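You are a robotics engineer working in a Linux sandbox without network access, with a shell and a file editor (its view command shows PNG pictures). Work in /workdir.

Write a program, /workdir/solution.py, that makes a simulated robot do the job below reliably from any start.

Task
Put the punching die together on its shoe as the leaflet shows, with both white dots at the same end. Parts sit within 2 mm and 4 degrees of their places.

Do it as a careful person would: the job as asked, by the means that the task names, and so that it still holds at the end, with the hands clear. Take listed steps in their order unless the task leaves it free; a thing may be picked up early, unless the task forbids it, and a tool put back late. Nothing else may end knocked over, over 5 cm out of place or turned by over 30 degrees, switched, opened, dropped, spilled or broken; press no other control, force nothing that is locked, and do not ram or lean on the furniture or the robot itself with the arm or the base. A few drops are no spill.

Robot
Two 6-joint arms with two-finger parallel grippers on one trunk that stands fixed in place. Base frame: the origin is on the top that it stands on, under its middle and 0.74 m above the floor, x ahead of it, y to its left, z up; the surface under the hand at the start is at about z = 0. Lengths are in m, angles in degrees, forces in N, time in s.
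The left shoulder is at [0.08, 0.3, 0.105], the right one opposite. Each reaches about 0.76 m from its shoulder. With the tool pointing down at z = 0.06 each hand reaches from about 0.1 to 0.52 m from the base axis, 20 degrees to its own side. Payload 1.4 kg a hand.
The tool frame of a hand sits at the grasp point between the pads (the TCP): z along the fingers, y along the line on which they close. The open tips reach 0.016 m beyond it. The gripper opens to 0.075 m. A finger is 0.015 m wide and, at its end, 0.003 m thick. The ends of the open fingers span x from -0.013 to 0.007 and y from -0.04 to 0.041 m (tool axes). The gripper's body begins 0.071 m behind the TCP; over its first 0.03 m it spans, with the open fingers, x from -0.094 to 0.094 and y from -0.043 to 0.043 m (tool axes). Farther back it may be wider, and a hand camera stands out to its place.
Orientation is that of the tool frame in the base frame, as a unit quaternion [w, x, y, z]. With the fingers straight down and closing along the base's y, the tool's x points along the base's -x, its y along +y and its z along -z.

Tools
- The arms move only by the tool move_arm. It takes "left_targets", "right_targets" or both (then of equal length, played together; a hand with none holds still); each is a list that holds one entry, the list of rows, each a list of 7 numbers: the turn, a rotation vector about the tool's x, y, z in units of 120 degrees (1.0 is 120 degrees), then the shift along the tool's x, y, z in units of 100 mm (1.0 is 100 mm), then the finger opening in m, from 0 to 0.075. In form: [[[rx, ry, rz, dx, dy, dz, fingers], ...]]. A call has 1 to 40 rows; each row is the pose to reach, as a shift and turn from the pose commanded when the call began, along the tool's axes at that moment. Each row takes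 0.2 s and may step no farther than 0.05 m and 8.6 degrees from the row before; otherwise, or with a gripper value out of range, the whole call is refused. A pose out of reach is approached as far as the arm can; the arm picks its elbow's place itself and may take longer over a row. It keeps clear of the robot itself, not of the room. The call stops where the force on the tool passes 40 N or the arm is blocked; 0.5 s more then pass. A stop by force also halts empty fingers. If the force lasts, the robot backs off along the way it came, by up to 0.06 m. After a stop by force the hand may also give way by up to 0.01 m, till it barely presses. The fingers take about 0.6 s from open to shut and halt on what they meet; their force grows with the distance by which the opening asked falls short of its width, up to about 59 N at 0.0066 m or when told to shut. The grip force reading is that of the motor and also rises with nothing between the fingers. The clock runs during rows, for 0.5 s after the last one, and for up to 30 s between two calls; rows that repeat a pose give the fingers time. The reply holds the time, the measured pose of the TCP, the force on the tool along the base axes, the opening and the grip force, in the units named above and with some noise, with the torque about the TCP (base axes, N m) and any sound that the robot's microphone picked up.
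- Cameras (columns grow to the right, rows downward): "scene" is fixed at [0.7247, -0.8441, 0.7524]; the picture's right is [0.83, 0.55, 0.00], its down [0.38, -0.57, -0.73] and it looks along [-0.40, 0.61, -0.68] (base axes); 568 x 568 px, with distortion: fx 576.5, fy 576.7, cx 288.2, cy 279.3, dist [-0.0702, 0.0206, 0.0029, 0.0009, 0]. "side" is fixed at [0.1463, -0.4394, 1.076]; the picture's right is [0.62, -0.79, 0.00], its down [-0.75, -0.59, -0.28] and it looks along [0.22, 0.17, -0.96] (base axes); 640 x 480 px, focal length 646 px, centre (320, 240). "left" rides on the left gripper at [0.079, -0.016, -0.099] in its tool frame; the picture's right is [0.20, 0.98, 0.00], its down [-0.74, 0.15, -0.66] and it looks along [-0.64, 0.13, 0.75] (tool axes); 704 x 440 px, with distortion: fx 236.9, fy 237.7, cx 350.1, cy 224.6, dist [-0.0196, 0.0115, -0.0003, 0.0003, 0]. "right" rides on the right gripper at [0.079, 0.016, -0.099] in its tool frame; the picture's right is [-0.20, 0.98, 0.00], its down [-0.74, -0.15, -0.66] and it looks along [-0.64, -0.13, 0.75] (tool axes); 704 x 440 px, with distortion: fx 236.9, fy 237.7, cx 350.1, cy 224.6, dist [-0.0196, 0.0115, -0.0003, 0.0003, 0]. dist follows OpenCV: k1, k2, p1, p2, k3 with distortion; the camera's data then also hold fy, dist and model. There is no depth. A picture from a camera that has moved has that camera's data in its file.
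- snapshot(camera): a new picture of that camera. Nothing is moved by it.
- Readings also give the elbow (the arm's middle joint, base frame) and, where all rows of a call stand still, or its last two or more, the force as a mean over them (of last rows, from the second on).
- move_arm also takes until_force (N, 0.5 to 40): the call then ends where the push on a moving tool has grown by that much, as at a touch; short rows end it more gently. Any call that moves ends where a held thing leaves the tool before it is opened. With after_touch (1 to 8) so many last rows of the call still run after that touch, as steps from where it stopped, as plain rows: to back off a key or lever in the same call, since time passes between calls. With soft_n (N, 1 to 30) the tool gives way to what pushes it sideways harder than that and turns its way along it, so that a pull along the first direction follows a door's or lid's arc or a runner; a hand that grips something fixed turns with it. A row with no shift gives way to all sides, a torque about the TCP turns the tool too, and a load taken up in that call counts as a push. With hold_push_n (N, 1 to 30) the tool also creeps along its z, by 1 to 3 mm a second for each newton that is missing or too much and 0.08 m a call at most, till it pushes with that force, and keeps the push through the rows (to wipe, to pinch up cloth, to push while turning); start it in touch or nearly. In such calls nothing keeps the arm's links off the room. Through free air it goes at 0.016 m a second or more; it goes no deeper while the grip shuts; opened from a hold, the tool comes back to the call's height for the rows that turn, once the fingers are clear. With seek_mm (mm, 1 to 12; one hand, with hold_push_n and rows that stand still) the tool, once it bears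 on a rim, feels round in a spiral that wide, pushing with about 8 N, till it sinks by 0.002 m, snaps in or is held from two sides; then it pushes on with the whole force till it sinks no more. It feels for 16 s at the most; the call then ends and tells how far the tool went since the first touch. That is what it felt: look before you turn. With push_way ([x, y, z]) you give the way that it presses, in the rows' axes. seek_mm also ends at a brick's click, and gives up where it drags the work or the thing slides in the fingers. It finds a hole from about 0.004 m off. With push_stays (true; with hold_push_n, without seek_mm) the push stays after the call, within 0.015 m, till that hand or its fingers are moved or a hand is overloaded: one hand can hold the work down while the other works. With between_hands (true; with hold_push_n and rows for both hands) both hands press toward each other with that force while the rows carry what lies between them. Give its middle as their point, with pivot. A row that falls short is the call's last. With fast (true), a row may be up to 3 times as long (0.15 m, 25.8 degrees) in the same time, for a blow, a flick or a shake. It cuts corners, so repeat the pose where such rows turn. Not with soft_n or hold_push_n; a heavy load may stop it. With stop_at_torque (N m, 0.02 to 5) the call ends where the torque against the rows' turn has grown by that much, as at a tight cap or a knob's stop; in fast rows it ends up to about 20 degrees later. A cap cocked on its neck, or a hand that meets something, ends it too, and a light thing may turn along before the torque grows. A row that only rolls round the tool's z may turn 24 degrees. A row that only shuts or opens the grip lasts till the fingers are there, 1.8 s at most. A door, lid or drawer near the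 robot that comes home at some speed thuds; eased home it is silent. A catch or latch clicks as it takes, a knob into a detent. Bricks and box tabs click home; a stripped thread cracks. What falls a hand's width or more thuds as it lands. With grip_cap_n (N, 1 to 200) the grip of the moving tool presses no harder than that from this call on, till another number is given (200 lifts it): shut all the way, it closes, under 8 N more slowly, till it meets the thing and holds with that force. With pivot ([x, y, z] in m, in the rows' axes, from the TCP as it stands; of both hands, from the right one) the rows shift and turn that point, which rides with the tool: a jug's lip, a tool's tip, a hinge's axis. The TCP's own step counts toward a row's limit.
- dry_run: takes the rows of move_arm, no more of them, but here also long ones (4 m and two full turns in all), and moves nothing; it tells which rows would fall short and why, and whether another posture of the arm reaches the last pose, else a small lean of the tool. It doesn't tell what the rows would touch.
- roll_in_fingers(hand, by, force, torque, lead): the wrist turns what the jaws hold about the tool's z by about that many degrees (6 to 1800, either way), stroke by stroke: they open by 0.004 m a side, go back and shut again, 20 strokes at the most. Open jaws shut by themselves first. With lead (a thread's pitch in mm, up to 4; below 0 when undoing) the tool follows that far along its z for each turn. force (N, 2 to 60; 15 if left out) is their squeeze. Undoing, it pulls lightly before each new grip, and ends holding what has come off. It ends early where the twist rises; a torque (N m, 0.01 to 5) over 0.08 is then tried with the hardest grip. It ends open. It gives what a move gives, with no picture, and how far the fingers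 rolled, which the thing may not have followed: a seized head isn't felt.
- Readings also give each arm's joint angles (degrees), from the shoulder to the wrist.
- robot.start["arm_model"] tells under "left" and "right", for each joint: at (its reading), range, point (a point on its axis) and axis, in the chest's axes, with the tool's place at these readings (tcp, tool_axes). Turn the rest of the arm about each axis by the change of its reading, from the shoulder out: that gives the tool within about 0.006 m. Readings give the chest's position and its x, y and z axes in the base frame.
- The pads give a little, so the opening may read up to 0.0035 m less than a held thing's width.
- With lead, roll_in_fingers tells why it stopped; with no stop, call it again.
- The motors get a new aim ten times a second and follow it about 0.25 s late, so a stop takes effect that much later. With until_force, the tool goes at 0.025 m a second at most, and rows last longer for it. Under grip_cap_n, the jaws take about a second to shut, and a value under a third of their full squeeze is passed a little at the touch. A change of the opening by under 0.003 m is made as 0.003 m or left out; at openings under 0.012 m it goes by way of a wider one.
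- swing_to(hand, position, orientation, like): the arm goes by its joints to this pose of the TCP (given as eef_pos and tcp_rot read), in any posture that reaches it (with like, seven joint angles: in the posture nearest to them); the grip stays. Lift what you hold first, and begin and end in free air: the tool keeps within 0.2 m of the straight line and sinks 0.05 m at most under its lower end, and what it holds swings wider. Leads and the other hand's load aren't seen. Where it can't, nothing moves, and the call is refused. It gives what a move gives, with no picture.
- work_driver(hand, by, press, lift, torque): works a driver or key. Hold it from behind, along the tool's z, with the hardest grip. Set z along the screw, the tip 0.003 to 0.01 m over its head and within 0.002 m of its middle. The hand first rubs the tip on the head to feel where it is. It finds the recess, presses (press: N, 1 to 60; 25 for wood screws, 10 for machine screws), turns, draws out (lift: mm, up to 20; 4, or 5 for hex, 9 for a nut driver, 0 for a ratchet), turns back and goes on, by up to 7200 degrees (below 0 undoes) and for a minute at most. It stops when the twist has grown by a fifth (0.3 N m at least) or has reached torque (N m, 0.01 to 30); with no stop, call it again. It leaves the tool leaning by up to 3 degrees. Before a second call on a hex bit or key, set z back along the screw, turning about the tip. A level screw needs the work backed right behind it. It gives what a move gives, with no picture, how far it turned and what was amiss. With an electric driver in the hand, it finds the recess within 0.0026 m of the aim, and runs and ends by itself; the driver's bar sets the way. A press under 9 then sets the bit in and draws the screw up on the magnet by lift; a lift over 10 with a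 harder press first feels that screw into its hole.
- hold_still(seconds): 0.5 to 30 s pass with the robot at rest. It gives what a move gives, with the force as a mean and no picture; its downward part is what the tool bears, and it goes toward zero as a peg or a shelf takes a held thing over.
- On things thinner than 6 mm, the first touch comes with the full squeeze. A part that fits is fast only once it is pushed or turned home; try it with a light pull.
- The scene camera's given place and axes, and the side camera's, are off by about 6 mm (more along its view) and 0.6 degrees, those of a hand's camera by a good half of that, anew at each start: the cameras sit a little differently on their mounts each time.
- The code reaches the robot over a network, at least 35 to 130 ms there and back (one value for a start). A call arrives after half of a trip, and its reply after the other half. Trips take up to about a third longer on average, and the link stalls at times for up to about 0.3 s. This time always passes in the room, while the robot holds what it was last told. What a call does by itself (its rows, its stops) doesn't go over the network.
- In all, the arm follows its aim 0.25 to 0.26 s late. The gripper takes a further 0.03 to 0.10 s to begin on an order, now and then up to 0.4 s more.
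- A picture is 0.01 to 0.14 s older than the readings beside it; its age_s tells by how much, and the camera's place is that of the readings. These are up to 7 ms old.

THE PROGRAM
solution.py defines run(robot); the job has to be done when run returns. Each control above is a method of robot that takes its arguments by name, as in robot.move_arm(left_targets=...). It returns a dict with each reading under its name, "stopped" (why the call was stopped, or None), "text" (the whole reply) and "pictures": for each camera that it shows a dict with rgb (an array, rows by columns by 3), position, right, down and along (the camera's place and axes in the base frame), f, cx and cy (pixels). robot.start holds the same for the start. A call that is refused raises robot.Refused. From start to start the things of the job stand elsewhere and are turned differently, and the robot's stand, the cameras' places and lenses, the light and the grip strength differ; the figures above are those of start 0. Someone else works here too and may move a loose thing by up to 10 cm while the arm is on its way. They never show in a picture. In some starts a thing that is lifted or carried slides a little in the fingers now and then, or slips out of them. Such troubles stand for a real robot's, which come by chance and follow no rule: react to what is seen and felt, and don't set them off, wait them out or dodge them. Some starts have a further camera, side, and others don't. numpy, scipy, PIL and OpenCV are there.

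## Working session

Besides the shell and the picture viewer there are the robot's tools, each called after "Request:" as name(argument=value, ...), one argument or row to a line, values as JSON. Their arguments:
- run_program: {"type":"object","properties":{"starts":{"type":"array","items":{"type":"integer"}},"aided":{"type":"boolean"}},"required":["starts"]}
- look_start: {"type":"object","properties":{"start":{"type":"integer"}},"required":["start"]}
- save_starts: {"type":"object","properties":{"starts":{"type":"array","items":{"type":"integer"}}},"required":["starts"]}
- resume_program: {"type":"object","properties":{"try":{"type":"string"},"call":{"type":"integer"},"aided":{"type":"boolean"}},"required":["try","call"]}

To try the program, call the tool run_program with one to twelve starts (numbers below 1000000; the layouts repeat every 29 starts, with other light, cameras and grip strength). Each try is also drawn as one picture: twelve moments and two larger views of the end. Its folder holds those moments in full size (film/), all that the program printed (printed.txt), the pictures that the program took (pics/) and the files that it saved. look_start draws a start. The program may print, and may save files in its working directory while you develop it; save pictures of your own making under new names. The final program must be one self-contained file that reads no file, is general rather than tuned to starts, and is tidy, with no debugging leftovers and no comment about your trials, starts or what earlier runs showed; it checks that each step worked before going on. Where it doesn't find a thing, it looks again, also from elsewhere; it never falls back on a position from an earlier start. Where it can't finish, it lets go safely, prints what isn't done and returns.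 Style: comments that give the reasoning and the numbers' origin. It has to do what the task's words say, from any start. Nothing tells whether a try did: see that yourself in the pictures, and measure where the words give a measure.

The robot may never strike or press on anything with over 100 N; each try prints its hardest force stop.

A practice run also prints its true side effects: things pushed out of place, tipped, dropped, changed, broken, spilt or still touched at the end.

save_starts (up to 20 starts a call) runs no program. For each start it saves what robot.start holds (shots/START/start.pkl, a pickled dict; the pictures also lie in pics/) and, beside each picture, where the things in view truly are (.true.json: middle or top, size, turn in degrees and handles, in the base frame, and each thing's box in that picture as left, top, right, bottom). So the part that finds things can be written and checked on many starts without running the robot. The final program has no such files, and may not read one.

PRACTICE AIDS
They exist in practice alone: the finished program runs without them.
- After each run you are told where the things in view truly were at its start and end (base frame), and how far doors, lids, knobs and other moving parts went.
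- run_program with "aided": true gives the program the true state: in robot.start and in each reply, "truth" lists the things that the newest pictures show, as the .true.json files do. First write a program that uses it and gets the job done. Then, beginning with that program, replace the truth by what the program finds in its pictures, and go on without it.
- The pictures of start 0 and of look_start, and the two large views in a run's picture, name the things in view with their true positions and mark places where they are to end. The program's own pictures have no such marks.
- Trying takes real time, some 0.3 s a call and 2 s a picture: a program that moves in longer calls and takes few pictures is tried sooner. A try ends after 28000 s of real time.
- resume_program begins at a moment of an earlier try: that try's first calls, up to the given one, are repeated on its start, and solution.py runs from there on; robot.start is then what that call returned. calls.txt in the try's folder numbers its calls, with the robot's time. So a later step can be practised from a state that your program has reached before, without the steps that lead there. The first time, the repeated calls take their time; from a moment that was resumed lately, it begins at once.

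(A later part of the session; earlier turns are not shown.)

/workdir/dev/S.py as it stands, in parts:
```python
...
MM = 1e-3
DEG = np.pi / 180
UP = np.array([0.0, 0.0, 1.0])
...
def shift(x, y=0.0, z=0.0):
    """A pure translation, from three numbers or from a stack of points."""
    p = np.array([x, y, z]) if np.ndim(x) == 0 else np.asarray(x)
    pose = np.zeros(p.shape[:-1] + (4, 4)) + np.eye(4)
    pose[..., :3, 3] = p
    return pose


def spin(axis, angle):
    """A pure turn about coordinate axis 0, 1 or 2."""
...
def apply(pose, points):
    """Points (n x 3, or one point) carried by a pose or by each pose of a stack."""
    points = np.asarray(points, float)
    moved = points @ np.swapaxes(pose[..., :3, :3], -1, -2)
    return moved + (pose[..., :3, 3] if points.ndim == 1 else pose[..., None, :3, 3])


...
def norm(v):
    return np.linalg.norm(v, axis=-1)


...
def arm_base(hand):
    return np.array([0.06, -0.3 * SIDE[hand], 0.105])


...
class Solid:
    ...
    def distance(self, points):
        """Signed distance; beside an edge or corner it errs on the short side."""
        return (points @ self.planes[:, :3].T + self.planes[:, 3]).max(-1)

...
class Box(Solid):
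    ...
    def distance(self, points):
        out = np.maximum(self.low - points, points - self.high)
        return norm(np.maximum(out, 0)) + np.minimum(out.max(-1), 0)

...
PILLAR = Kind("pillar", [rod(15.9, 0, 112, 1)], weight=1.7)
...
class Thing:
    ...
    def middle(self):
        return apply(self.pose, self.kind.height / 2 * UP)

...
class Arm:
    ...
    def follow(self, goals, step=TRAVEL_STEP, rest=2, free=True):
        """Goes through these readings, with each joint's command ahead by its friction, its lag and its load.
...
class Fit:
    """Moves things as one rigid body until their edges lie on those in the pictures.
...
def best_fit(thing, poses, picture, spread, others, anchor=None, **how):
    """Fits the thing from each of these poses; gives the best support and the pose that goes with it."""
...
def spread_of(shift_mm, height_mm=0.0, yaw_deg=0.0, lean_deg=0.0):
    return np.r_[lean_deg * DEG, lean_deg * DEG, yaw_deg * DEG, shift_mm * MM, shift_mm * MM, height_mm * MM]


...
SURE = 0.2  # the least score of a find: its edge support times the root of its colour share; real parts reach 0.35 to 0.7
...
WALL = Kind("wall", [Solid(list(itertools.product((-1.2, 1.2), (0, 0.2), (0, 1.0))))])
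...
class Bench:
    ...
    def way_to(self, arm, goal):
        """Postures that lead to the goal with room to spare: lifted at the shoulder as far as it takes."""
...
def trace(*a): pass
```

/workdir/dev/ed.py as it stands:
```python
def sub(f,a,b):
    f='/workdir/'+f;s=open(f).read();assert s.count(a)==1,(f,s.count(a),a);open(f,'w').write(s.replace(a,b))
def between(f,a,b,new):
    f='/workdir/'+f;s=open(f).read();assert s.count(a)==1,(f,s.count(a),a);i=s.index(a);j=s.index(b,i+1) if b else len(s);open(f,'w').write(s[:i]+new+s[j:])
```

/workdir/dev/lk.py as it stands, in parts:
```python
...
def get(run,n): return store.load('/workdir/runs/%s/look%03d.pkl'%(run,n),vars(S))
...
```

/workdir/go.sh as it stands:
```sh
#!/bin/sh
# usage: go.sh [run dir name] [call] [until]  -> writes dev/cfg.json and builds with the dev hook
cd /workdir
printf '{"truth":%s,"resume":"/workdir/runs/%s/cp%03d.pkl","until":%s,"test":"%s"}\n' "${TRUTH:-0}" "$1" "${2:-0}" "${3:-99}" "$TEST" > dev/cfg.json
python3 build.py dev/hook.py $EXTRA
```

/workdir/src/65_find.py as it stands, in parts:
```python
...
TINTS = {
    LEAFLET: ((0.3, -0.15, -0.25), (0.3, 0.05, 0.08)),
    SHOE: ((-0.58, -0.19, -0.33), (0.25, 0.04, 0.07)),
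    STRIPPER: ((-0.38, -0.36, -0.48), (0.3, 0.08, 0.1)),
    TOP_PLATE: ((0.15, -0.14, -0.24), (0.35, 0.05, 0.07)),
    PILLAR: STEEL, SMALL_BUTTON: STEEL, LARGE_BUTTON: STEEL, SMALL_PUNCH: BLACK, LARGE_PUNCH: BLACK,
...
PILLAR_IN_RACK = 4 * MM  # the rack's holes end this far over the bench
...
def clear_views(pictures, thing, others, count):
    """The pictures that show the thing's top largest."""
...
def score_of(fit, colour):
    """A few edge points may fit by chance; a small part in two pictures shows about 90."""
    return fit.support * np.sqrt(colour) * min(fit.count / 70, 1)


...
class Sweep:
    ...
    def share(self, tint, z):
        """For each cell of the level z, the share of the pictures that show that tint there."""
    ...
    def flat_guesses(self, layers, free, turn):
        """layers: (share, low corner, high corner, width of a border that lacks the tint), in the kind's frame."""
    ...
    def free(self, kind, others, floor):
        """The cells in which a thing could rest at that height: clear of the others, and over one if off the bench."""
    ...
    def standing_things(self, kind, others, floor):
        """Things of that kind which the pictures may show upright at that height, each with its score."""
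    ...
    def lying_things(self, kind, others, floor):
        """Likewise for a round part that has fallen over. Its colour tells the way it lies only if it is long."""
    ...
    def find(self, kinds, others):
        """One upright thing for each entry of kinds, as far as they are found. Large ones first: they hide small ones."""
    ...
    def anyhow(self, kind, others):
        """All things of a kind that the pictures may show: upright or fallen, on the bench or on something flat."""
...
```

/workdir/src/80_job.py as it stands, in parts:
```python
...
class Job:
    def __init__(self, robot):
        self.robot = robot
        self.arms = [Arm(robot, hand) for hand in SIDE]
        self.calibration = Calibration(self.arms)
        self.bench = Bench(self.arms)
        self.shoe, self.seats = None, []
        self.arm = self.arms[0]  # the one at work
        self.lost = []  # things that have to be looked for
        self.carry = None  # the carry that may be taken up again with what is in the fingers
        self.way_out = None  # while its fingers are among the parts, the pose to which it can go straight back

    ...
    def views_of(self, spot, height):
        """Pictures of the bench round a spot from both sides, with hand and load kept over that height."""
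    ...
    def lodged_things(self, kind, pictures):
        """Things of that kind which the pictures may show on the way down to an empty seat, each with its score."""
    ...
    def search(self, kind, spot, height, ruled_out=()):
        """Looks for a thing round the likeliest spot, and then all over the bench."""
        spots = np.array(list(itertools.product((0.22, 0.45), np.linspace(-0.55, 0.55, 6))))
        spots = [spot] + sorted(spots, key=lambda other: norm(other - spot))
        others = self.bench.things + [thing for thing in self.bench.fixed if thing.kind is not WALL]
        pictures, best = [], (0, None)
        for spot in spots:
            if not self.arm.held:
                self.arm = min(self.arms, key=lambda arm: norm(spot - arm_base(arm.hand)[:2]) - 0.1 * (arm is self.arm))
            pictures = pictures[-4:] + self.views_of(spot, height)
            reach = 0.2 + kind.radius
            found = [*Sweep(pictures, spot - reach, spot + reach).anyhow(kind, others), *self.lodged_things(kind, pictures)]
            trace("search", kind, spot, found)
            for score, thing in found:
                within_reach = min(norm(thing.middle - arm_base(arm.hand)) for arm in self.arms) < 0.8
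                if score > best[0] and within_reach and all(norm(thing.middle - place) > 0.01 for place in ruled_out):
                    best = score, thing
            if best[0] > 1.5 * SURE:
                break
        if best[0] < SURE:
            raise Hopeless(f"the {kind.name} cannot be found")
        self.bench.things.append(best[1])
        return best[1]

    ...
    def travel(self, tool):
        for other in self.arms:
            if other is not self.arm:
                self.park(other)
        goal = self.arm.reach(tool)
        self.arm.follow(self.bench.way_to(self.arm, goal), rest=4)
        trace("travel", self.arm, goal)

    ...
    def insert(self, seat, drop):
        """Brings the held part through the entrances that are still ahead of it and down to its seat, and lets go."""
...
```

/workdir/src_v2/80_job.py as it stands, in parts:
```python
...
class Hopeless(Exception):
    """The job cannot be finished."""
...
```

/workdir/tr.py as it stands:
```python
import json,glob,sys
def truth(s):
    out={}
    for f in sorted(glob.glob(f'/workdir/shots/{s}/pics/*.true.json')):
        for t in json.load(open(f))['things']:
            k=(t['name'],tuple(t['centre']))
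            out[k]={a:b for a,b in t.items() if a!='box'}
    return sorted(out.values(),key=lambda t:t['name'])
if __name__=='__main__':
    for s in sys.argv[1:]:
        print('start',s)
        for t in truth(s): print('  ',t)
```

View /workdir/v/a.png

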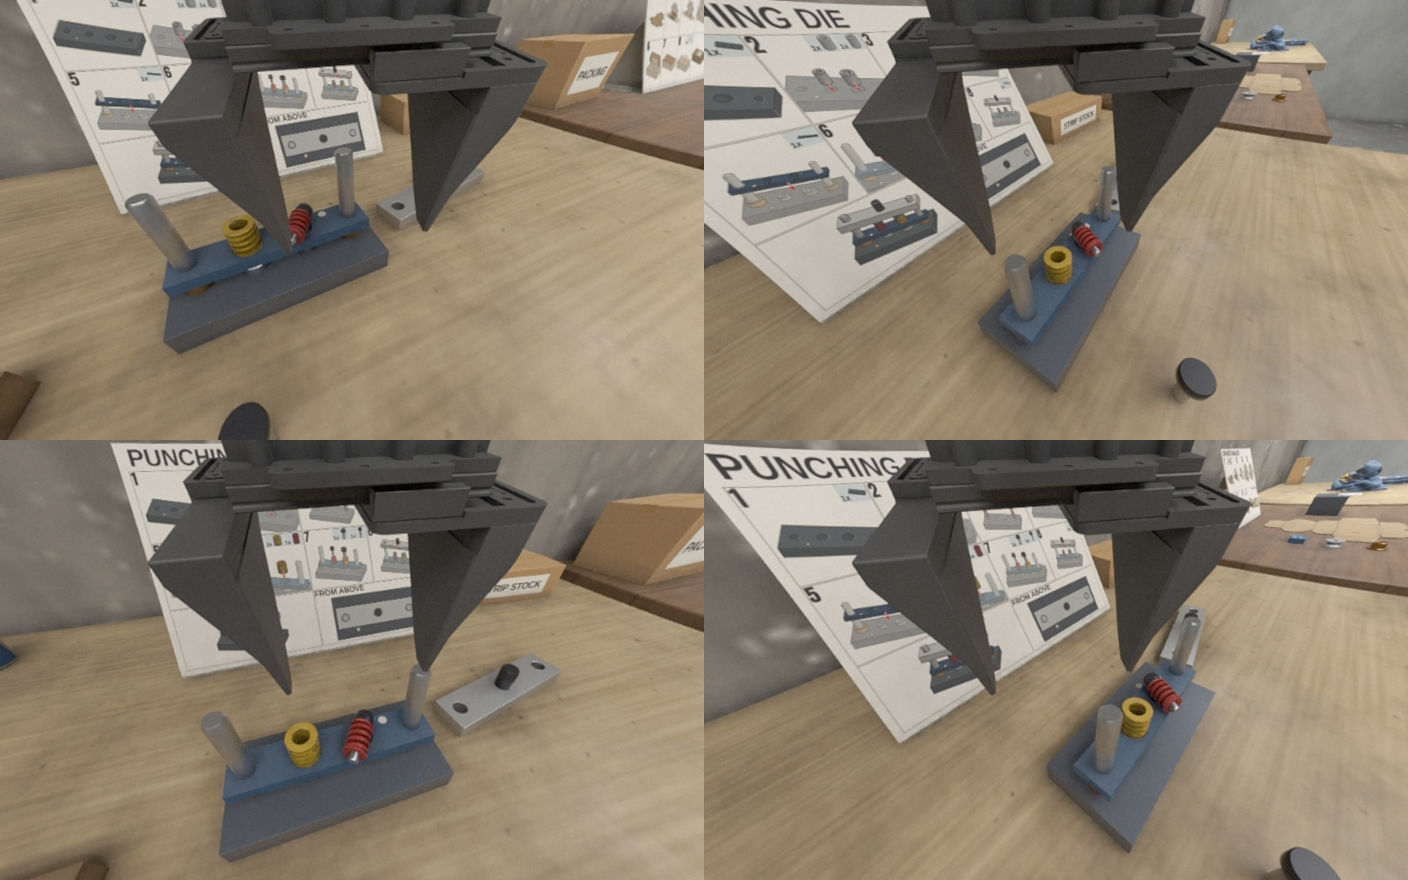

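```bash
cd /workdir && sed -n 734,784p runs/023_start305/trace.txt | grep -v "  fit best" | cut -c1-170 | head -40; python3 dev/lk.py 023_start305 440 442 plain wide
```

```text
420 CHECKPOINT
420 PLAN small punch -25 at [0.449 -0.173] right cost 9.0 pitch -30 drop 0  t 1201
422  travel right [13 -20 139 9 -10 -4] err [0.2 -0.3 -0.3] bias [-0.3 0.0 -0.2 0.3 -0.2 -0.2]
423  look grain 266 links 67 own [0.02 -0.09 -0.10] [-0.2 0.0 -0.7]
423   fit loose small punch sup 0.61 n 53 x [-0.0 -0.0 1.1] [-5.9 0.6 0.0] 0.14 doubt [0.00 0.00 1.91] [1.58 0.80 0.44]
424  down  z82.8 rtz [-0.4 -1.3 -1.6] turn [-0.1 0.3 0.0] eq [-0.3 0.3 -0.0 0.1 -0.2 -0.2] Fz 2
425  glide z63.8 rtz [0.9 -1.3 -1.4] turn [-0.1 0.4 -0.0] eq [-0.3 0.6 -0.4 0.2 -0.2 -0.2] Fz 2
426  push  z59.4 rtz [0.1 0.1 -0.4] turn [0.1 0.1 0.0] eq [-0.0 0.1 -0.0 0.0 -0.1 0.0] Fz 2
427 STOPPED stopped in row 3 (right hand): the held thing left the tool; the commanded pose is now the measured one | time_s: 925.8
left_eef_pos: [0.282, 0.4029, 0.285]
left_tcp_rot: [0.273, -0.208, 0.938, 0.06]
left_wrist_force: [0.6, 1.2, 0.1]
left_mean force: [0.5, 1.3, -0.62]
left_ft_torque: [0.02, -0.05, -0.08]
left_width: 0.075
left_gripper_force: 0.1
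left_joint angles: [-24.9, -15.0, 0.0, 81.9, 80.8, 90.0, 0
427 TROUBLE stopped in row 3 (right hand): the held thing left the tool; the commanded pose is now the measured one | width 0.0 tool [398 -194 68]
428  look grain 0 links 67 own [0.00 0.00 0.00] [0.0 0.0 0.0]
430  glide z92.9 rtz [0.9 -0.0 1.9] turn [0.1 -0.3 -0.2] eq [0.0 -0.1 -0.2 -0.0 0.1 0.2] Fz 0
430 CHECKPOINT
430 PLAN small punch -25 at [0.443 -0.172] right cost 9.0 pitch -30 drop 0  t 1216
431  travel right [13 -21 140 9 -11 -5] err [-1.4 0.2 -3.4] bias [-0.1 -0.0 -0.1 0.0 -0.1 -0.1]
432  look grain 238 links 42 own [0.04 0.07 -0.10] [-0.3 0.1 0.2]
432   fit loose small punch sup 0.14 n 57 x [0.0 -0.0 -1.1] [-19.2 -8.0 -2.2] -0.02 doubt [0.00 0.00 2.55] [1.60 1.00 0.52]
432 TROUBLE the small punch is not where it was | width 32.0 tool [379 -202 99]
433  look grain 0 links 42 own [0.00 0.00 0.00] [0.0 0.0 0.0]
434  travel right [8 7 97 66 -6 -22] err [-0.4 0.3 0.7] bias [-0.1 -0.1 0.0 -0.1 -0.1 -0.1]
436  look grain 828 links 275 own [-0.01 0.01 -0.04] [0.6 0.1 0.0]
437  travel right [28 8 87 76 3 27] err [-0.6 -1.0 0.8] bias [-0.0 -0.0 0.0 -0.2 0.0 -0.0]
438  look grain 819 links 276 own [-0.01 0.02 0.13] [0.2 -0.0 0.1]
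438   note search small punch [0.42 -0.18] 0.15L[443 -173 57] 0.14U[492 -265 23] 0.14L[363 -97 57] t 1239
```

View /workdir/v/a.png

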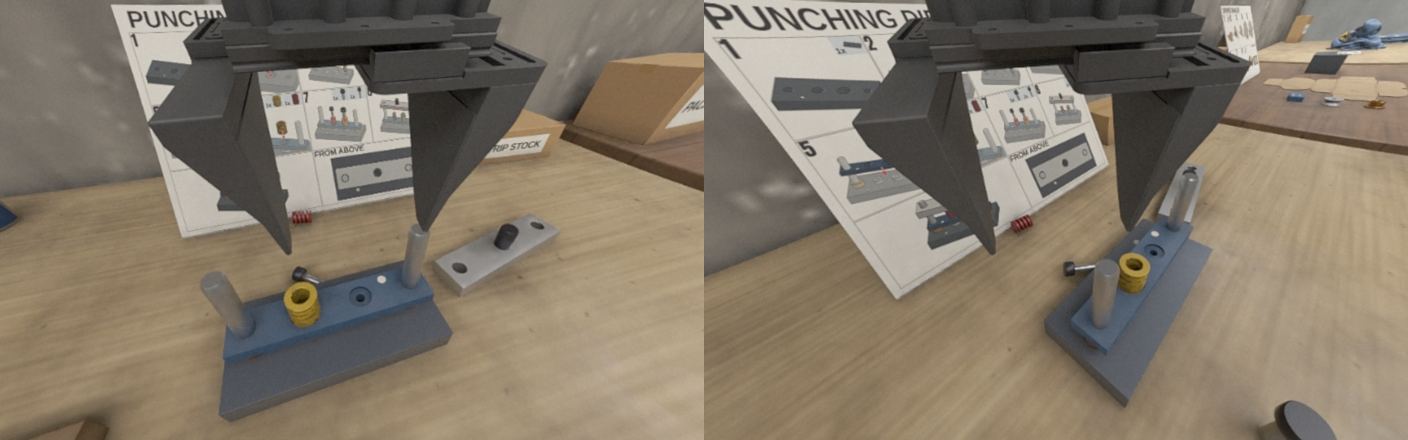

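```bash
cd /workdir && tail -5 runs/023_start304/calls.txt | cut -c1-200; tail -c 600 runs/023_start304/printed.txt; ls runs/023_start304 | grep -v "pkl\|npy"; tail -3 runs/023_start305/calls.txt | cut -c1-200; cat dev/ed.py; cat dev/d1.py; cat dev/sv.py
```

```text
724 2143.4 s snapshot
725 2146.7 s move_arm
726 2146.8 s snapshot
727 2150.1 s move_arm
728 2150.2 s snapshot
calls.txt
film
film.png
pics
printed.txt
solution.py
trace.txt
548 1340.0 s move_arm
549 1340.1 s snapshot
550 1346.8 s move_arm
def sub(f,a,b):
    f='/workdir/'+f;s=open(f).read();assert s.count(a)==1,(f,s.count(a),a);open(f,'w').write(s.replace(a,b))
def between(f,a,b,new):
    f='/workdir/'+f;s=open(f).read();assert s.count(a)==1,(f,s.count(a),a);i=s.index(a);j=s.index(b,i+1) if b else len(s);open(f,'w').write(s[:i]+new+s[j:])
from sv import *
ALL=[LEAFLET,SHOE,STRIPPER,TOP_PLATE,RACK,PILLAR,PILLAR,COLLAR,COLLAR,SMALL_BUTTON,LARGE_BUTTON,RED_SPRING,YELLOW_SPRING,SMALL_PUNCH,LARGE_PUNCH]
import collections
TS=collections.defaultdict(list);FS=collections.defaultdict(list)
orig=Sweep.standing_things
def cand(self,*a):
    r=list(orig(self,*a));LOG.extend(r);return r
Sweep.standing_things=cand
for d in (sys.argv[1:] or DIRS):
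    arms,P=cached(d);TT=true_things(lay(d));t0=time.time();LOG=[]
    TT+=[Thing(LEAFLET,standing(*t['centre'][:2],t['yaw']*DEG)) for t in truth(lay(d)) if t['name']=='leaflet']
    pl=sorted([t.pose for t in TT if t.kind is PILLAR],key=lambda T:T[:3,3]@T[:3,0]);TT.append(Thing(RACK,pl[0]@shift(.085,0,-.004)))
    F=Sweep(P,(-.1,-.75),(.9,.75)).find(list(ALL),[]);o=''
    def good(f): return any(t.kind is f.kind and norm(t.pose[:2,3]-f.pose[:2,3])<.016 and (f.kind.round or abs(wrap((yaw_of(t.pose)-yaw_of(f.pose))*(2 if f.kind in(RACK,TOP_PLATE) else 1)))<.08) for t in TT)
    for s,f in LOG: (TS if good(f) else FS)[f.kind.name].append(s)
    left=list(ALL)
    for f in F:
        left.remove(f.kind)
        if not good(f): o+=f' BAD {f.kind.name} {f.pose[:2,3].round(3)} {np.degrees(yaw_of(f.pose)):.0f}'
    if o or left: print(d[-3:],round(time.time()-t0,1),o,'missing',[k.name for k in left])
    pickle.dump([(f.kind.name,f.pose) for f in F],open(d+'/found.pkl','wb'))
for k in dict.fromkeys(ALL): print(k.name.ljust(15),len(TS[k.name]),np.sort(TS[k.name])[:4],'false',np.sort(FS[k.name])[-4:])
import sys,pickle,glob,time,re;sys.path[:0]=['/workdir','/workdir/dev']
from S import *
import S
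from tr import truth
np.set_printoptions(precision=2,suppress=True,linewidth=200)
def load(d,cal=True):
    class R: pass
    R.start,log=pickle.load(open(d+'/survey.pkl','rb'));arms={h:Arm(R,h) for h in SIDE}
    P=[Picture(arms[h],p) for h,p in log]
    C=Calibration(arms.values())
    if cal:
        for p in P: C.add(p,.08)
        for a in arms.values():
            mine=[p for p in P if p.arm is a];C.tips+=[(mine[0],)+t for t in fingertip_pixels(mine)]
        C.solve((20,10,5,2,1,.6,.6,.6))
    return arms,P,C
def cached(d):
    arms,P,C=load(d,False);e,T=pickle.load(open(d+'/cal2.pkl','rb'))
    for a,x in zip(arms.values(),e): a.errors=x
    for p,t in zip(P,T): p.pose=t
    return arms,P
DIRS=sorted(f[:-11] for f in glob.glob('/workdir/runs/*/survey.pkl'))
def lay(d): return int(d.split('start')[-1])%29
if __name__=='__main__':
    U=np.r_[[DEG]*12,[MM]*3,[DEG]*3,[MM]*3]
    for d in sys.argv[1:] or DIRS:
        t=time.time();arms,P,C=load(d)
        print(d[-8:],'t',round(time.time()-t,1),'links',len(C.links),sum(map(len,C.links)),'cross',sum(P[int(l[0,0])].arm is not P[int(l[0,1])].arm for l in C.links),'miss',C.miss.round(2),'tips',C.tip_misses(np.r_[tuple(a.errors for a in arms.values())]).round(1),'own',(np.array([p.own for p in P])/U[9:15]).std(0))
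        for a in arms.values(): print('  ',a.hand[0],(a.errors/U).round(1))
        pickle.dump(([a.errors for a in arms.values()],[p.pose for p in P]),open(d+'/cal2.pkl','wb'))
KINDS={'die shoe':SHOE,'guide pillar':PILLAR,'spacer collar':COLLAR,'small die button':SMALL_BUTTON,'large die button':LARGE_BUTTON,'red die spring':RED_SPRING,'yellow die spring':YELLOW_SPRING,'small punch':SMALL_PUNCH,'large punch':LARGE_PUNCH,'stripper plate':STRIPPER,'top plate':TOP_PLATE}
def true_things(l):
    return [Thing(KINDS[t['name']],standing(*t['centre'][:2],t['yaw']*DEG,t['foot_top_z'][0])) for t in truth(l) if t['name'] in KINDS]
```

```bash
cd /workdir && tail -c 400 runs/023_start305/printed.txt; tail -3 runs/023_start305/trace.txt | cut -c1-200; for s in 1 2 3 4 5 6; do stat -c '%y' runs/023_start30$s/trace.txt; tail -1 runs/023_start30$s/calls.txt; grep -o " t [0-9]*$" runs/023_start30$s/trace.txt | tail -1; done; stat -c '%y' runs/023_start301/solution.py runs/023_start301/cp044.pkl; tail -3 runs/023_start304/trace.txt | cut -c1-200; du -sh runs; df -h /workdir | tail -1
```

```text
Not done: there is no way to bring the small punch to its place
calls 550 real 1679
549   note search small punch [0.22 0.55] 0.13L[76 745 7] 0.11L[46 625 7] 0.09L[38 710 7] t 1675
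549 CHECKPOINT
549 TROUBLE hopeless there is no way to bring the small punch to its place
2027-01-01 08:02:56.625037517 +0000
115 255.9 s move_arm
 t 249
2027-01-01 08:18:11.477070954 +0000
442 855.2 s move_arm
 t 1072
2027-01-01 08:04:59.625042013 +0000
173 320.4 s move_arm
 t 335
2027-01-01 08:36:28.193111038 +0000
728 2150.2 s snapshot
 t 2257
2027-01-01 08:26:40.789089569 +0000
550 1346.8 s move_arm
 t 1675
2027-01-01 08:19:05.601072932 +0000
460 891.7 s move_arm
 t 1137
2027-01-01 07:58:44.499853071 +0000
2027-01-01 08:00:22.585031887 +0000
left_elbow: [0.0122, 0.2752
683 TROUBLE stopped in row 9 (right hand): the arm was blocked; the commanded pose is now the measured one | width 74.9 tool [335 -384 200]
684  look grain 0 links 53 own [0.00 0.00 0.00] [0.0 0.0 0.0]
3.5G	runs
/dev/vda        252G  5.6G   76G   7% /
```

```bash
cd /workdir && cat > dev/x2.py <<'EOF'
from ed import *
between('src/65_find.py','''    def lying_things(self''','''    def find(self''','''    def lying_things(self, kind, others, floor):
        """Likewise for a round part that has fallen over. Its colour (a punch's: its head's) tells the way it lies only if it is long."""
        head = kind.solids[0]
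        corner = np.array([max((head.z1 - head.z0) / 2, 0.8 * head.r), 0.8 * head.r])
        lying = shift(-apply(kind.lying, head.centre)[0]) @ kind.lying
        layer = self.share(TINTS[kind], floor + head.r), -corner, corner, 0.014
        for pose, colour in self.flat_guesses([layer], self.free(None, others, floor), np.pi):
            pose = shift(floor * UP) @ pose
            thing = Thing(kind, pose @ lying)
            views = clear_views(self.pictures, thing, others, 4)
            if views:
                turns = np.array([-4, 0, 4] if kind is PILLAR else range(0, 360, 20)) * DEG
                thing.pose = best_fit(thing, pose @ spin(2, turns) @ lying, views[0], spread_of(5, yaw_deg=6), others, pose, search=8)[1]
                # It may rest on something, which takes a fit in height and slope as well.
                fits = [Fit([thing], views, spread, others, shift(thing.middle), reaches=(7, 4, 2.5, 1.5))
                        for spread in (spread_of(3, 0, 4), spread_of(4, 4, 4, 5))]
                fit = fits[int(fits[1].support > fits[0].support + 0.08)]
                thing.pose = fit.move @ thing.pose
                yield score_of(fit, colour), thing

''')
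between('src/65_find.py','''        for floor in floors:
            if self.free''',None,'''        for floor in floors:
            if self.free(kind, others, floor).any():
                found = list(self.standing_things(kind, others, floor))
                if kind.round and floor != PILLAR_IN_RACK:
                    found += self.lying_things(kind, others, floor)
                for score, thing in found:
                    core = apply(thing.pose, np.array([solid.centre for solid in kind.solids]))
                    if all(other.distance(core).min() > 2 * MM for other in others):
                        yield score, thing
''')
EOF
python3 dev/x2.py 2>&1 || (cd dev && python3 x2.py); ./go.sh none 0
cat > dev/ls1.py <<'EOF'
from lk import *
import time
S.trace=lambda *a:None
run=sys.argv[1];kind=getattr(S,sys.argv[2]);spot=np.array(eval(sys.argv[3]));L=[get(run,int(n)) for n in sys.argv[4:]]
job=L[-1][0];P=[l[1] for l in L]
others=[t for t in job.bench.things if t.kind is not kind]+[t for t in job.bench.fixed if t.kind is not WALL]
t0=time.time();reach=.2+kind.radius
F=list(Sweep(P,spot-reach,spot+reach).anyhow(kind,others))
print(round(time.time()-t0,1),*['%.2f%s%s'%(s,'L' if t.fallen else 'U',(t.middle/MM).round()) for s,t in sorted(F,key=lambda x:-x[0])[:4]])
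EOF
cd dev; for a in "436 438" "436 438 440 442" "440 442 444 446" "448 450"; do python3 ls1.py 023_start305 SMALL_PUNCH "(.45,-.11)" $a; python3 ls1.py 023_start305 RED_SPRING "(.45,-.11)" $a; done
```

```text
7.1 0.14U[ 492. -266.   23.] 0.12L[377. -91.  31.] 0.12L[ 526. -276.   25.] 0.11L[ 439. -173.   57.]
1.0
8.3 0.34L[ 442. -112.    7.] 0.24L[ 486. -191.   31.] 0.23U[ 569. -293.   41.] 0.15L[ 527. -274.   25.]
1.5 0.50L[526. -29.  10.] 0.20U[510. -31.  14.] 0.16U[519. -43.  14.]
8.7 0.41L[ 443. -113.    7.] 0.19L[ 525. -240.   25.] 0.11U[ 553. -290.   41.] 0.11U[ 569. -292.   41.]
2.1 0.48L[526. -29.  10.] 0.15U[507. -30.  14.] 0.14L[532. -39.  10.] 0.13U[516. -44.  14.]
6.7 0.14L[ 545. -262.   25.] 0.14L[ 303. -229.    7.] 0.13U[ 541. -294.   41.] 0.12L[ 352. -132.   57.]
1.4 0.22L[525. -29.  10.] 0.08U[497. -39.  14.]
```

```bash
cd /workdir && cat > dev/x2.py <<'EOF'
from ed import *
between('src/80_job.py','''        pictures, best = [], (0, None)
        for spot in spots:''','''        if best[0] < SURE:''','''        pictures, best, visited = [], (0, None), []
        while spots and best[0] < 1.5 * SURE:
            spot = spots.pop(0)
            visited.append(spot)
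            if not self.arm.held:
                self.arm = min(self.arms, key=lambda arm: norm(spot - arm_base(arm.hand)[:2]) - 0.1 * (arm is self.arm))
            pictures = pictures[-4:] + self.views_of(spot, height)
            reach = 0.2 + kind.radius
            found = [*Sweep(pictures, spot - reach, spot + reach).anyhow(kind, others), *self.lodged_things(kind, pictures)]
            trace("search", kind, spot, found)
            for score, thing in found:
                within_reach = min(norm(thing.middle - arm_base(arm.hand)) for arm in self.arms) < 0.8
                if score > best[0] and within_reach and all(norm(thing.middle - place) > 0.01 for place in ruled_out):
                    best = score, thing
            # A doubtful find is looked at from close by before the search goes on.
            if best[0] > 0.75 * SURE and norm(np.array(visited) - best[1].middle[:2]).min() > 0.04:
                spots.insert(0, best[1].middle[:2])
''')
sub('src/80_job.py','''        self.arm.follow(self.bench.way_to(self.arm, goal), rest=4)
''','''        way = self.bench.way_to(self.arm, goal)
        try:
            self.arm.follow(way, rest=4)
        except Trouble as error:
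            if "left the tool" not in str(error):
                self.bumps += 1
                if self.bumps > 3:
                    raise Hopeless(f"the arms keep meeting something that they cannot see ({error})") from error
            raise
''')
sub('src/80_job.py','''        self.lost = []  # things that have to be looked for
''','''        self.lost = []  # things that have to be looked for
        self.bumps = 0  # how often an arm was stopped on what should have been a free way
''')
EOF
(cd dev && python3 x2.py); ./go.sh none 0
python3 -c "import solution"
```

```text
(no output)
```

Request:
run_program(
  starts=[324,326,330,332,333,334,339,340,341,344],
)

```text
start 324: the program ran to its end; ended at 324 s after 182 calls; force stops 0; side effects: none; picture: runs/024_start324/film.png
truly, at the start (base frame, m): die shoe middle [0.385, 0.101, 0.012], turned -34.0 degrees; guide pillar middle [0.566, 0.396, 0.06], turned -135.0 degrees; spacer collar middle [0.222, 0.201, 0.007], turned 107.0 degrees; guide pillar middle [0.525, 0.356, 0.06], turned -135.0 degrees; spacer collar middle [0.18, -0.066, 0.007], turned -39.0 degrees; small die button middle [0.445, 0.187, 0.014], turned -110.0 degrees; red die spring middle [0.109, 0.015, 0.014], turned -36.0 degrees; small punch middle [0.458, 0.243, 0.023], turned -61.0 degrees; large die button middle [0.298, -0.013, 0.014], turned 10.0 degrees; yellow die spring middle [0.194, -0.006, 0.014], turned 69.0 degrees; large punch middle [0.406, 0.259, 0.023], turned -3.0 degrees; stripper plate middle [0.635, 0.299, 0.006], turned 80.0 degrees; top plate middle [0.213, -0.18, 0.023], turned -148.0 degrees; strip stock carton middle [0.247, -0.431, 0.035], turned -139.0 degrees; leaflet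 middle [0.538, -0.096, 0.133], turned -134.0 degrees
truly, at the end (base frame, m): die shoe middle [0.385, 0.101, 0.012], turned -34.0 degrees; guide pillar middle [0.508, 0.023, 0.008], turned 130.0 degrees; spacer collar middle [0.222, 0.201, 0.007], turned 107.0 degrees; guide pillar middle [0.323, 0.142, 0.061], turned -180.0 degrees; spacer collar middle [0.18, -0.066, 0.007], turned -39.0 degrees; small die button middle [0.364, 0.115, 0.019], turned -124.0 degrees; red die spring middle [0.109, 0.015, 0.014], turned -36.0 degrees; small punch middle [0.458, 0.243, 0.023], turned -61.0 degrees; large die button middle [0.405, 0.087, 0.019], turned 26.0 degrees; yellow die spring middle [0.194, -0.006, 0.014], turned 69.0 degrees; large punch middle [0.406, 0.259, 0.023], turned -3.0 degrees; stripper plate middle [0.635, 0.299, 0.006], turned 80.0 degrees; top plate middle [0.213, -0.18, 0.023], turned -148.0 degrees; strip stock carton middle [0.247, -0.431, 0.035], turned -139.0 degrees
Not done: there is no way to bring the pillar to its place
calls 182 real 367

start 326: the program ran to its end; ended at 555 s after 278 calls; force stops 0; side effects: none; picture: runs/024_start326/film.png
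truly, at the start (base frame, m): die shoe middle [0.39, 0.134, 0.012], turned -128.0 degrees; guide pillar middle [0.566, 0.396, 0.06], turned -135.0 degrees; spacer collar middle [0.209, -0.052, 0.007], turned 145.0 degrees; guide pillar middle [0.525, 0.356, 0.06], turned -135.0 degrees; spacer collar middle [0.069, 0.041, 0.007], turned 47.0 degrees; small die button middle [0.264, 0.135, 0.014], turned 70.0 degrees; red die spring middle [0.09, -0.132, 0.014], turned 67.0 degrees; small punch middle [0.295, 0.353, 0.023], turned 1.0 degrees; large die button middle [0.2, 0.03, 0.014], turned 162.0 degrees; yellow die spring middle [0.12, 0.134, 0.014], turned 148.0 degrees; large punch middle [0.274, 0.24, 0.023], turned 136.0 degrees; stripper plate middle [0.65, 0.303, 0.006], turned -105.0 degrees; top plate middle [0.279, -0.095, 0.023], turned -135.0 degrees; strip stock carton middle [0.247, -0.431, 0.035], turned -139.0 degrees; leaflet middle [0.496, -0.119, 0.133], turned -141.0 degrees
truly, at the end (base frame, m): die shoe middle [0.39, 0.134, 0.012], turned -128.0 degrees; guide pillar middle [0.296, 0.123, 0.025], turned -152.0 degrees; spacer collar middle [0.209, -0.052, 0.007], turned 145.0 degrees; guide pillar middle [0.436, 0.192, 0.061], turned -163.0 degrees; spacer collar middle [0.069, 0.041, 0.007], turned 47.0 degrees; small die button middle [0.406, 0.153, 0.019], turned 93.0 degrees; red die spring middle [0.09, -0.132, 0.014], turned 67.0 degrees; small punch middle [0.295, 0.353, 0.023], turned 1.0 degrees; large die button middle [0.375, 0.114, 0.019], turned -166.0 degrees; yellow die spring middle [0.12, 0.134, 0.014], turned 148.0 degrees; large punch middle [0.274, 0.24, 0.023], turned 136.0 degrees; stripper plate middle [0.65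, 0.303, 0.006], turned -105.0 degrees; top plate middle [0.279, -0.096, 0.023], turned -135.0 degrees; strip stock carton middle [0.247, -0.431, 0.035], turned -139.0 degrees; leaflet middle [0.497, -0.12, 0.133], turned -141.0 degrees
Not done: there is no way to bring the pillar to its place
calls 278 real 642

start 330: the program ran to its end; ended at 1057 s after 537 calls; force stops 0; side effects: none; picture: runs/024_start330/film.png
truly, at the start (base frame, m): die shoe middle [0.405, -0.137, 0.012], turned -108.0 degrees; guide pillar middle [0.17, 0.0, 0.06], turned -45.0 degrees; spacer collar middle [0.548, -0.225, 0.007], turned -99.0 degrees; guide pillar middle [0.21, -0.04, 0.06], turned -45.0 degrees; spacer collar middle [0.496, -0.371, 0.007], turned 108.0 degrees; small die button middle [0.503, -0.286, 0.014], turned 51.0 degrees; red die spring middle [0.542, -0.501, 0.014], turned -23.0 degrees; small punch middle [0.305, -0.043, 0.023], turned -17.0 degrees; large die button middle [0.792, -0.265, 0.014], turned 160.0 degrees; yellow die spring middle [0.426, -0.349, 0.014], turned -113.0 degrees; large punch middle [0.19, -0.292, 0.023], turned -32.0 degrees; stripper plate middle [0.324, 0.142, 0.006], turned 0.0 degrees; top plate middle [0.635, -0.345, 0.023], turned -72.0 degrees; spotting blue tin middle [0.339, 0.339, 0.03], turned -45.0 degrees; leaflet middle [0.622, -0.004, 0.133], turned -37.0 degrees
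truly, at the end (base frame, m): die shoe middle [0.405, -0.137, 0.012], turned -108.0 degrees; guide pillar middle [0.427, -0.066, 0.061], turned -81.0 degrees; guide pillar middle [0.383, -0.207, 0.061], turned -93.0 degrees; spacer collar middle [0.383, -0.207, 0.031], turned 130.0 degrees; red die spring middle [0.413, -0.113, 0.06], turned 51.0 degrees; small punch middle [0.413, -0.112, 0.062], turned -55.0 degrees; large die button middle [0.398, -0.161, 0.019], turned 175.0 degrees; yellow die spring middle [0.397, -0.16, 0.06], turned -79.0 degrees; large punch middle [0.397, -0.16, 0.062], turned 10.0 degrees; stripper plate middle [0.405, -0.136, 0.044], turned -108.0 degrees; top plate middle [0.405, -0.137, 0.108], turned -107.0 degrees; spotting blue tin middle [0.339, 0.339, 0.03], turned -45.0 degrees
calls 537 real 1343

start 332: the program ran to its end; ended at 862 s after 470 calls; force stops 0; side effects: none; picture: runs/024_start332/film.png
truly, at the start (base frame, m): die shoe middle [0.375, 0.12, 0.012], turned -135.0 degrees; guide pillar middle [0.566, 0.396, 0.06], turned -135.0 degrees; spacer collar middle [0.361, 0.246, 0.007], turned -141.0 degrees; guide pillar middle [0.525, 0.356, 0.06], turned -135.0 degrees; spacer collar middle [0.394, -0.02, 0.007], turned -18.0 degrees; small die button middle [0.242, -0.026, 0.014], turned 145.0 degrees; red die spring middle [0.148, -0.037, 0.014], turned -32.0 degrees; small punch middle [0.412, 0.385, 0.023], turned 123.0 degrees; large die button middle [0.103, 0.071, 0.014], turned 124.0 degrees; yellow die spring middle [0.165, 0.102, 0.014], turned -113.0 degrees; large punch middle [0.312, 0.32, 0.023], turned -136.0 degrees; stripper plate middle [0.698, 0.337, 0.006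], turned 112.0 degrees; top plate middle [0.215, -0.148, 0.023], turned -46.0 degrees; strip stock carton middle [0.247, -0.431, 0.035], turned -139.0 degrees; leaflet middle [0.591, -0.06, 0.133], turned -138.0 degrees
truly, at the end (base frame, m): die shoe middle [0.375, 0.12, 0.012], turned -135.0 degrees; guide pillar middle [0.322, 0.068, 0.061], turned 169.0 degrees; spacer collar middle [0.427, 0.172, 0.031], turned -156.0 degrees; guide pillar middle [0.427, 0.172, 0.061], turned -170.0 degrees; spacer collar middle [0.322, 0.068, 0.031], turned -23.0 degrees; small die button middle [0.392, 0.138, 0.019], turned -176.0 degrees; red die spring middle [0.392, 0.138, 0.06], turned 12.0 degrees; small punch middle [0.392, 0.138, 0.062], turned 88.0 degrees; large die button middle [0.357, 0.103, 0.019], turned 171.0 degrees; yellow die spring middle [0.356, 0.103, 0.06], turned -65.0 degrees; large punch middle [0.357, 0.103, 0.062], turned -172.0 degrees; stripper plate middle [0.374, 0.12, 0.044], turned -135.0 degrees; top plate middle [0.374, 0.12, 0.108], turned 45.0 degrees; strip stock carton middle [0.247, -0.431, 0.035], turned -139.0 degrees
calls 470 real 1218

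start 333: the program ran to its end; ended at 436 s after 294 calls; force stops 0; side effects: pd pillar0 is still touched; picture: runs/024_start333/film.png
truly, at the start (base frame, m): die shoe middle [0.401, 0.121, 0.012], turned -135.0 degrees; guide pillar middle [0.566, 0.396, 0.06], turned -135.0 degrees; spacer collar middle [0.289, 0.021, 0.007], turned 1.0 degrees; guide pillar middle [0.525, 0.356, 0.06], turned -135.0 degrees; spacer collar middle [0.441, -0.018, 0.007], turned 31.0 degrees; small die button middle [0.207, 0.17, 0.014], turned 6.0 degrees; red die spring middle [0.238, 0.202, 0.014], turned -54.0 degrees; small punch middle [0.598, 0.356, 0.023], turned 13.0 degrees; large die button middle [0.338, 0.2, 0.014], turned -97.0 degrees; yellow die spring middle [0.267, -0.042, 0.014], turned -130.0 degrees; large punch middle [0.455, 0.383, 0.023], turned -37.0 degrees; stripper plate middle [0.681, 0.265, 0.006], turned -92.0 degrees; top plate middle [0.201, -0.117, 0.023], turned -25.0 degrees; strip stock carton middle [0.247, -0.431, 0.035], turned -139.0 degrees; leaflet middle [0.564, -0.106, 0.133], turned -136.0 degrees
truly, at the end (base frame, m): die shoe middle [0.401, 0.121, 0.012], turned -135.0 degrees; guide pillar middle [0.566, 0.397, 0.06], turned -135.0 degrees; spacer collar middle [0.289, 0.021, 0.007], turned 1.0 degrees; guide pillar middle [0.537, 0.256, 0.008], turned -112.0 degrees; spacer collar middle [0.441, -0.018, 0.007], turned 31.0 degrees; small die button middle [0.419, 0.138, 0.019], turned 31.0 degrees; red die spring middle [0.238, 0.202, 0.014], turned -54.0 degrees; small punch middle [0.598, 0.356, 0.023], turned 13.0 degrees; large die button middle [0.383, 0.103, 0.019], turned -113.0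 degrees; yellow die spring middle [0.267, -0.042, 0.014], turned -130.0 degrees; large punch middle [0.455, 0.383, 0.023], turned -37.0 degrees; stripper plate middle [0.681, 0.265, 0.006], turned -92.0 degrees; top plate middle [0.201, -0.117, 0.023], turned -25.0 degrees; strip stock carton middle [0.247, -0.431, 0.035], turned -139.0 degrees; spotting blue tin middle [0.905, 0.226, 0.03], turned -135.0 degrees
Not done: too much went wrong; last of all, out of the left arm's reach
While leaving: out of the left arm's reach
While leaving: out of the left arm's reach
While leaving: out of the left arm's reach
While leaving: out of the left arm's reach
calls 294 real 514

start 334: the program ran to its end; ended at 415 s after 237 calls; force stops 0; side effects: none; picture: runs/024_start334/film.png
truly, at the start (base frame, m): die shoe middle [0.405, -0.166, 0.012], turned 137.0 degrees; guide pillar middle [0.099, 0.071, 0.06], turned -45.0 degrees; spacer collar middle [0.409, -0.038, 0.007], turned -137.0 degrees; guide pillar middle [0.139, 0.03, 0.06], turned -45.0 degrees; spacer collar middle [0.708, -0.239, 0.007], turned 15.0 degrees; small die button middle [0.369, 0.015, 0.014], turned -9.0 degrees; red die spring middle [0.35, -0.413, 0.014], turned 59.0 degrees; small punch middle [0.064, -0.038, 0.023], turned 175.0 degrees; large die button middle [0.454, -0.437, 0.014], turned -28.0 degrees; yellow die spring middle [0.463, -0.525, 0.014], turned 15.0 degrees; large punch middle [0.285, -0.232, 0.023], turned -8.0 degrees; stripper plate middle [0.212, 0.167, 0.006], turned -103.0 degrees; top plate middle [0.591, -0.296, 0.023], turned -32.0 degrees; spotting blue tin middle [0.269, 0.41, 0.03], turned -45.0 degrees; leaflet middle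 [0.622, 0.027, 0.133], turned -44.0 degrees
truly, at the end (base frame, m): die shoe middle [0.405, -0.167, 0.012], turned 137.0 degrees; guide pillar middle [0.402, -0.058, 0.008], turned 91.0 degrees; spacer collar middle [0.405, -0.032, 0.007], turned -139.0 degrees; guide pillar middle [0.459, -0.217, 0.061], turned -108.0 degrees; spacer collar middle [0.708, -0.239, 0.007], turned 15.0 degrees; small die button middle [0.423, -0.184, 0.019], turned -43.0 degrees; red die spring middle [0.35, -0.413, 0.014], turned 59.0 degrees; small punch middle [0.064, -0.038, 0.023], turned 175.0 degrees; large die button middle [0.387, -0.15, 0.019], turned 22.0 degrees; yellow die spring middle [0.463, -0.525, 0.014], turned 15.0 degrees; large punch middle [0.285, -0.232, 0.023], turned -8.0 degrees; stripper plate middle [0.212, 0.167, 0.006], turned -103.0 degrees; top plate middle [0.591, -0.296, 0.023], turned -32.0 degrees; spotting blue tin middle [0.269, 0.41, 0.03], turned -45.0 degrees
Not done: there is no way to bring the pillar to its place
calls 237 real 488

start 339: the program ran to its end; ended at 1386 s after 698 calls; force stops 0; side effects: none; picture: runs/024_start339/film.png
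truly, at the start (base frame, m): die shoe middle [0.492, -0.135, 0.012], turned 138.0 degrees; guide pillar middle [0.17, 0.0, 0.06], turned -45.0 degrees; spacer collar middle [0.497, -0.404, 0.007], turned -115.0 degrees; guide pillar middle [0.21, -0.04, 0.06], turned -45.0 degrees; spacer collar middle [0.367, -0.156, 0.007], turned 131.0 degrees; small die button middle [0.472, -0.574, 0.014], turned -113.0 degrees; red die spring middle [0.417, -0.318, 0.014], turned 115.0 degrees; small punch middle [0.173, -0.054, 0.023], turned -27.0 degrees; large die button middle [0.39, -0.478, 0.014], turned -78.0 degrees; yellow die spring middle [0.591, -0.569, 0.014], turned -163.0 degrees; large punch middle [0.304, -0.156, 0.023], turned 145.0 degrees; stripper plate middle [0.308, -0.353, 0.006], turned -17.0 degrees; top plate middle [0.672, -0.491, 0.023], turned 140.0 degrees; spotting blue tin middle [0.339, 0.339, 0.03], turned -45.0 degrees; leaflet middle [0.572, 0.047, 0.133], turned -46.0 degrees
truly, at the end (base frame, m): die shoe middle [0.492, -0.135, 0.012], turned 138.0 degrees; guide pillar middle [0.438, -0.085, 0.061], turned -8.0 degrees; spacer collar middle [0.547, -0.185, 0.031], turned -86.0 degrees; guide pillar middle [0.547, -0.184, 0.061], turned -85.0 degrees; spacer collar middle [0.437, -0.086, 0.031], turned 120.0 degrees; small die button middle [0.511, -0.152, 0.02], turned -65.0 degrees; red die spring middle [0.511, -0.152, 0.06], turned 143.0 degrees; small punch middle [0.511, -0.152, 0.062], turned -78.0 degrees; large die button middle [0.473, -0.119, 0.019], turned -19.0 degrees; yellow die spring middle [0.525, -0.061, 0.013], turned 148.0 degrees; large punch middle [0.52, -0.067, 0.012], turned 139.0 degrees; stripper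 plate middle [0.492, -0.135, 0.044], turned 138.0 degrees; top plate middle [0.492, -0.133, 0.107], turned 138.0 degrees; spotting blue tin middle [0.339, 0.339, 0.03], turned -45.0 degrees
calls 698 real 1854

start 340: the program ran to its end; ended at 832 s after 435 calls; force stops 0; side effects: none; picture: runs/024_start340/film.png
truly, at the start (base frame, m): die shoe middle [0.373, -0.096, 0.012], turned 19.0 degrees; guide pillar middle [0.099, 0.071, 0.06], turned -45.0 degrees; spacer collar middle [0.381, -0.369, 0.007], turned 82.0 degrees; guide pillar middle [0.139, 0.03, 0.06], turned -45.0 degrees; spacer collar middle [0.73, -0.206, 0.007], turned -93.0 degrees; small die button middle [0.476, -0.32, 0.014], turned -163.0 degrees; red die spring middle [0.587, -0.388, 0.014], turned 111.0 degrees; small punch middle [0.152, -0.129, 0.023], turned 19.0 degrees; large die button middle [0.484, -0.413, 0.014], turned -158.0 degrees; yellow die spring middle [0.219, -0.25, 0.014], turned 110.0 degrees; large punch middle [0.158, -0.233, 0.023], turned -78.0 degrees; stripper plate middle [0.242, 0.174, 0.006], turned 8.0 degrees; top plate middle [0.59, -0.216, 0.023], turned -45.0 degrees; spotting blue tin middle [0.269, 0.41, 0.03], turned -45.0 degrees; leaflet middle [0.571, 0.03, 0.133], turned -43.0 degrees
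truly, at the end (base frame, m): die shoe middle [0.373, -0.096, 0.012], turned 19.0 degrees; guide pillar middle [0.443, -0.072, 0.061], turned -96.0 degrees; spacer collar middle [0.303, -0.121, 0.031], turned 132.0 degrees; guide pillar middle [0.303, -0.121, 0.061], turned -84.0 degrees; spacer collar middle [0.443, -0.072, 0.031], turned -91.0 degrees; small die button middle [0.349, -0.105, 0.019], turned -123.0 degrees; red die spring middle [0.349, -0.105, 0.06], turned 159.0 degrees; small punch middle [0.35, -0.104, 0.062], turned -1.0 degrees; large die button middle [0.396, -0.088, 0.019], turned -119.0 degrees; yellow die spring middle [0.397, -0.088, 0.06], turned 143.0 degrees; large punch middle [0.397, -0.088, 0.062], turned -49.0 degrees; stripper plate middle [0.373, -0.097, 0.044], turned 19.0 degrees; top plate middle [0.373, -0.097, 0.108], turned 20.0 degrees; spotting blue tin middle [0.269, 0.41, 0.03], turned -45.0 degrees
calls 435 real 1091

start 341: the program ran to its end; ended at 1013 s after 477 calls; force stops 0; side effects: none; picture: runs/024_start341/film.png
truly, at the start (base frame, m): die shoe middle [0.377, -0.111, 0.012], turned -99.0 degrees; guide pillar middle [0.099, 0.071, 0.06], turned -45.0 degrees; spacer collar middle [0.478, -0.235, 0.007], turned -144.0 degrees; guide pillar middle [0.139, 0.03, 0.06], turned -45.0 degrees; spacer collar middle [0.75, -0.3, 0.007], turned 46.0 degrees; small die button middle [0.476, -0.305, 0.014], turned 118.0 degrees; red die spring middle [0.621, -0.196, 0.014], turned 104.0 degrees; small punch middle [0.135, -0.144, 0.023], turned -68.0 degrees; large die button middle [0.585, -0.238, 0.014], turned 68.0 degrees; yellow die spring middle [0.563, -0.378, 0.014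], turned -51.0 degrees; large punch middle [0.212, -0.191, 0.023], turned -160.0 degrees; stripper plate middle [0.2, 0.15, 0.006], turned 92.0 degrees; top plate middle [0.457, -0.473, 0.023], turned 133.0 degrees; spotting blue tin middle [0.269, 0.41, 0.03], turned -45.0 degrees; leaflet middle [0.595, 0.057, 0.133], turned -48.0 degrees
truly, at the end (base frame, m): die shoe middle [0.377, -0.111, 0.012], turned -99.0 degrees; guide pillar middle [0.389, -0.039, 0.061], turned -85.0 degrees; spacer collar middle [0.389, -0.038, 0.031], turned -112.0 degrees; guide pillar middle [0.365, -0.185, 0.061], turned -95.0 degrees; spacer collar middle [0.365, -0.184, 0.031], turned 68.0 degrees; red die spring middle [0.473, -0.046, 0.01], turned 107.0 degrees; small punch middle [0.471, -0.046, 0.009], turned -74.0 degrees; large die button middle [0.373, -0.135, 0.019], turned 89.0 degrees; yellow die spring middle [0.373, -0.136, 0.06], turned -9.0 degrees; large punch middle [0.212, -0.191, 0.023], turned -160.0 degrees; stripper plate middle [0.377, -0.112, 0.044], turned -99.0 degrees; top plate middle [0.457, -0.473, 0.023], turned 133.0 degrees; spotting blue tin middle [0.269, 0.41, 0.03], turned -45.0 degrees
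Not done: there is no way to bring the small punch to its place
calls 477 real 1304

start 344: the program ran to its end; ended at 1067 s after 575 calls; force stops 0; side effects: none; picture: runs/024_start344/film.png
truly, at the start (base frame, m): die shoe middle [0.422, -0.136, 0.012], turned 66.0 degrees; guide pillar middle [0.099, 0.071, 0.06], turned -45.0 degrees; spacer collar middle [0.636, -0.186, 0.007], turned -10.0 degrees; guide pillar middle [0.139, 0.03, 0.06], turned -45.0 degrees; spacer collar middle [0.482, -0.343, 0.007], turned 71.0 degrees; red die spring middle [0.576, -0.351, 0.014], turned -33.0 degrees; small punch middle [0.084, -0.02, 0.023], turned 180.0 degrees; large die button middle [0.763, -0.306, 0.014], turned 149.0 degrees; yellow die spring middle [0.306, -0.303, 0.014], turned -175.0 degrees; large punch middle [0.27, -0.231, 0.023], turned -132.0 degrees; stripper plate middle [0.304, 0.069, 0.006], turned -61.0 degrees; top plate middle [0.481, -0.481, 0.023], turned 139.0 degrees; spotting blue tin middle [0.269, 0.41, 0.03], turned -45.0 degrees; leaflet middle [0.561, 0.092, 0.133], turned -47.0 degrees
truly, at the end (base frame, m): die shoe middle [0.422, -0.136, 0.012], turned 66.0 degrees; guide pillar middle [0.392, -0.204, 0.061], turned -109.0 degrees; spacer collar middle [0.452, -0.069, 0.031], turned 4.0 degrees; guide pillar middle [0.452, -0.069, 0.061], turned -89.0 degrees; spacer collar middle [0.392, -0.204, 0.031], turned 89.0 degrees; small die button middle [0.412, -0.159, 0.019], turned -52.0 degrees; red die spring middle [0.412, -0.16, 0.06], turned 13.0 degrees; small punch middle [0.412, -0.16, 0.062], turned -25.0 degrees; large die button middle [0.432, -0.113, 0.019], turned 168.0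 degrees; yellow die spring middle [0.432, -0.114, 0.06], turned -121.0 degrees; large punch middle [0.433, -0.114, 0.062], turned -145.0 degrees; stripper plate middle [0.422, -0.137, 0.044], turned 66.0 degrees; top plate middle [0.422, -0.136, 0.108], turned -114.0 degrees; spotting blue tin middle [0.269, 0.41, 0.03], turned -45.0 degrees
calls 575 real 1559
```

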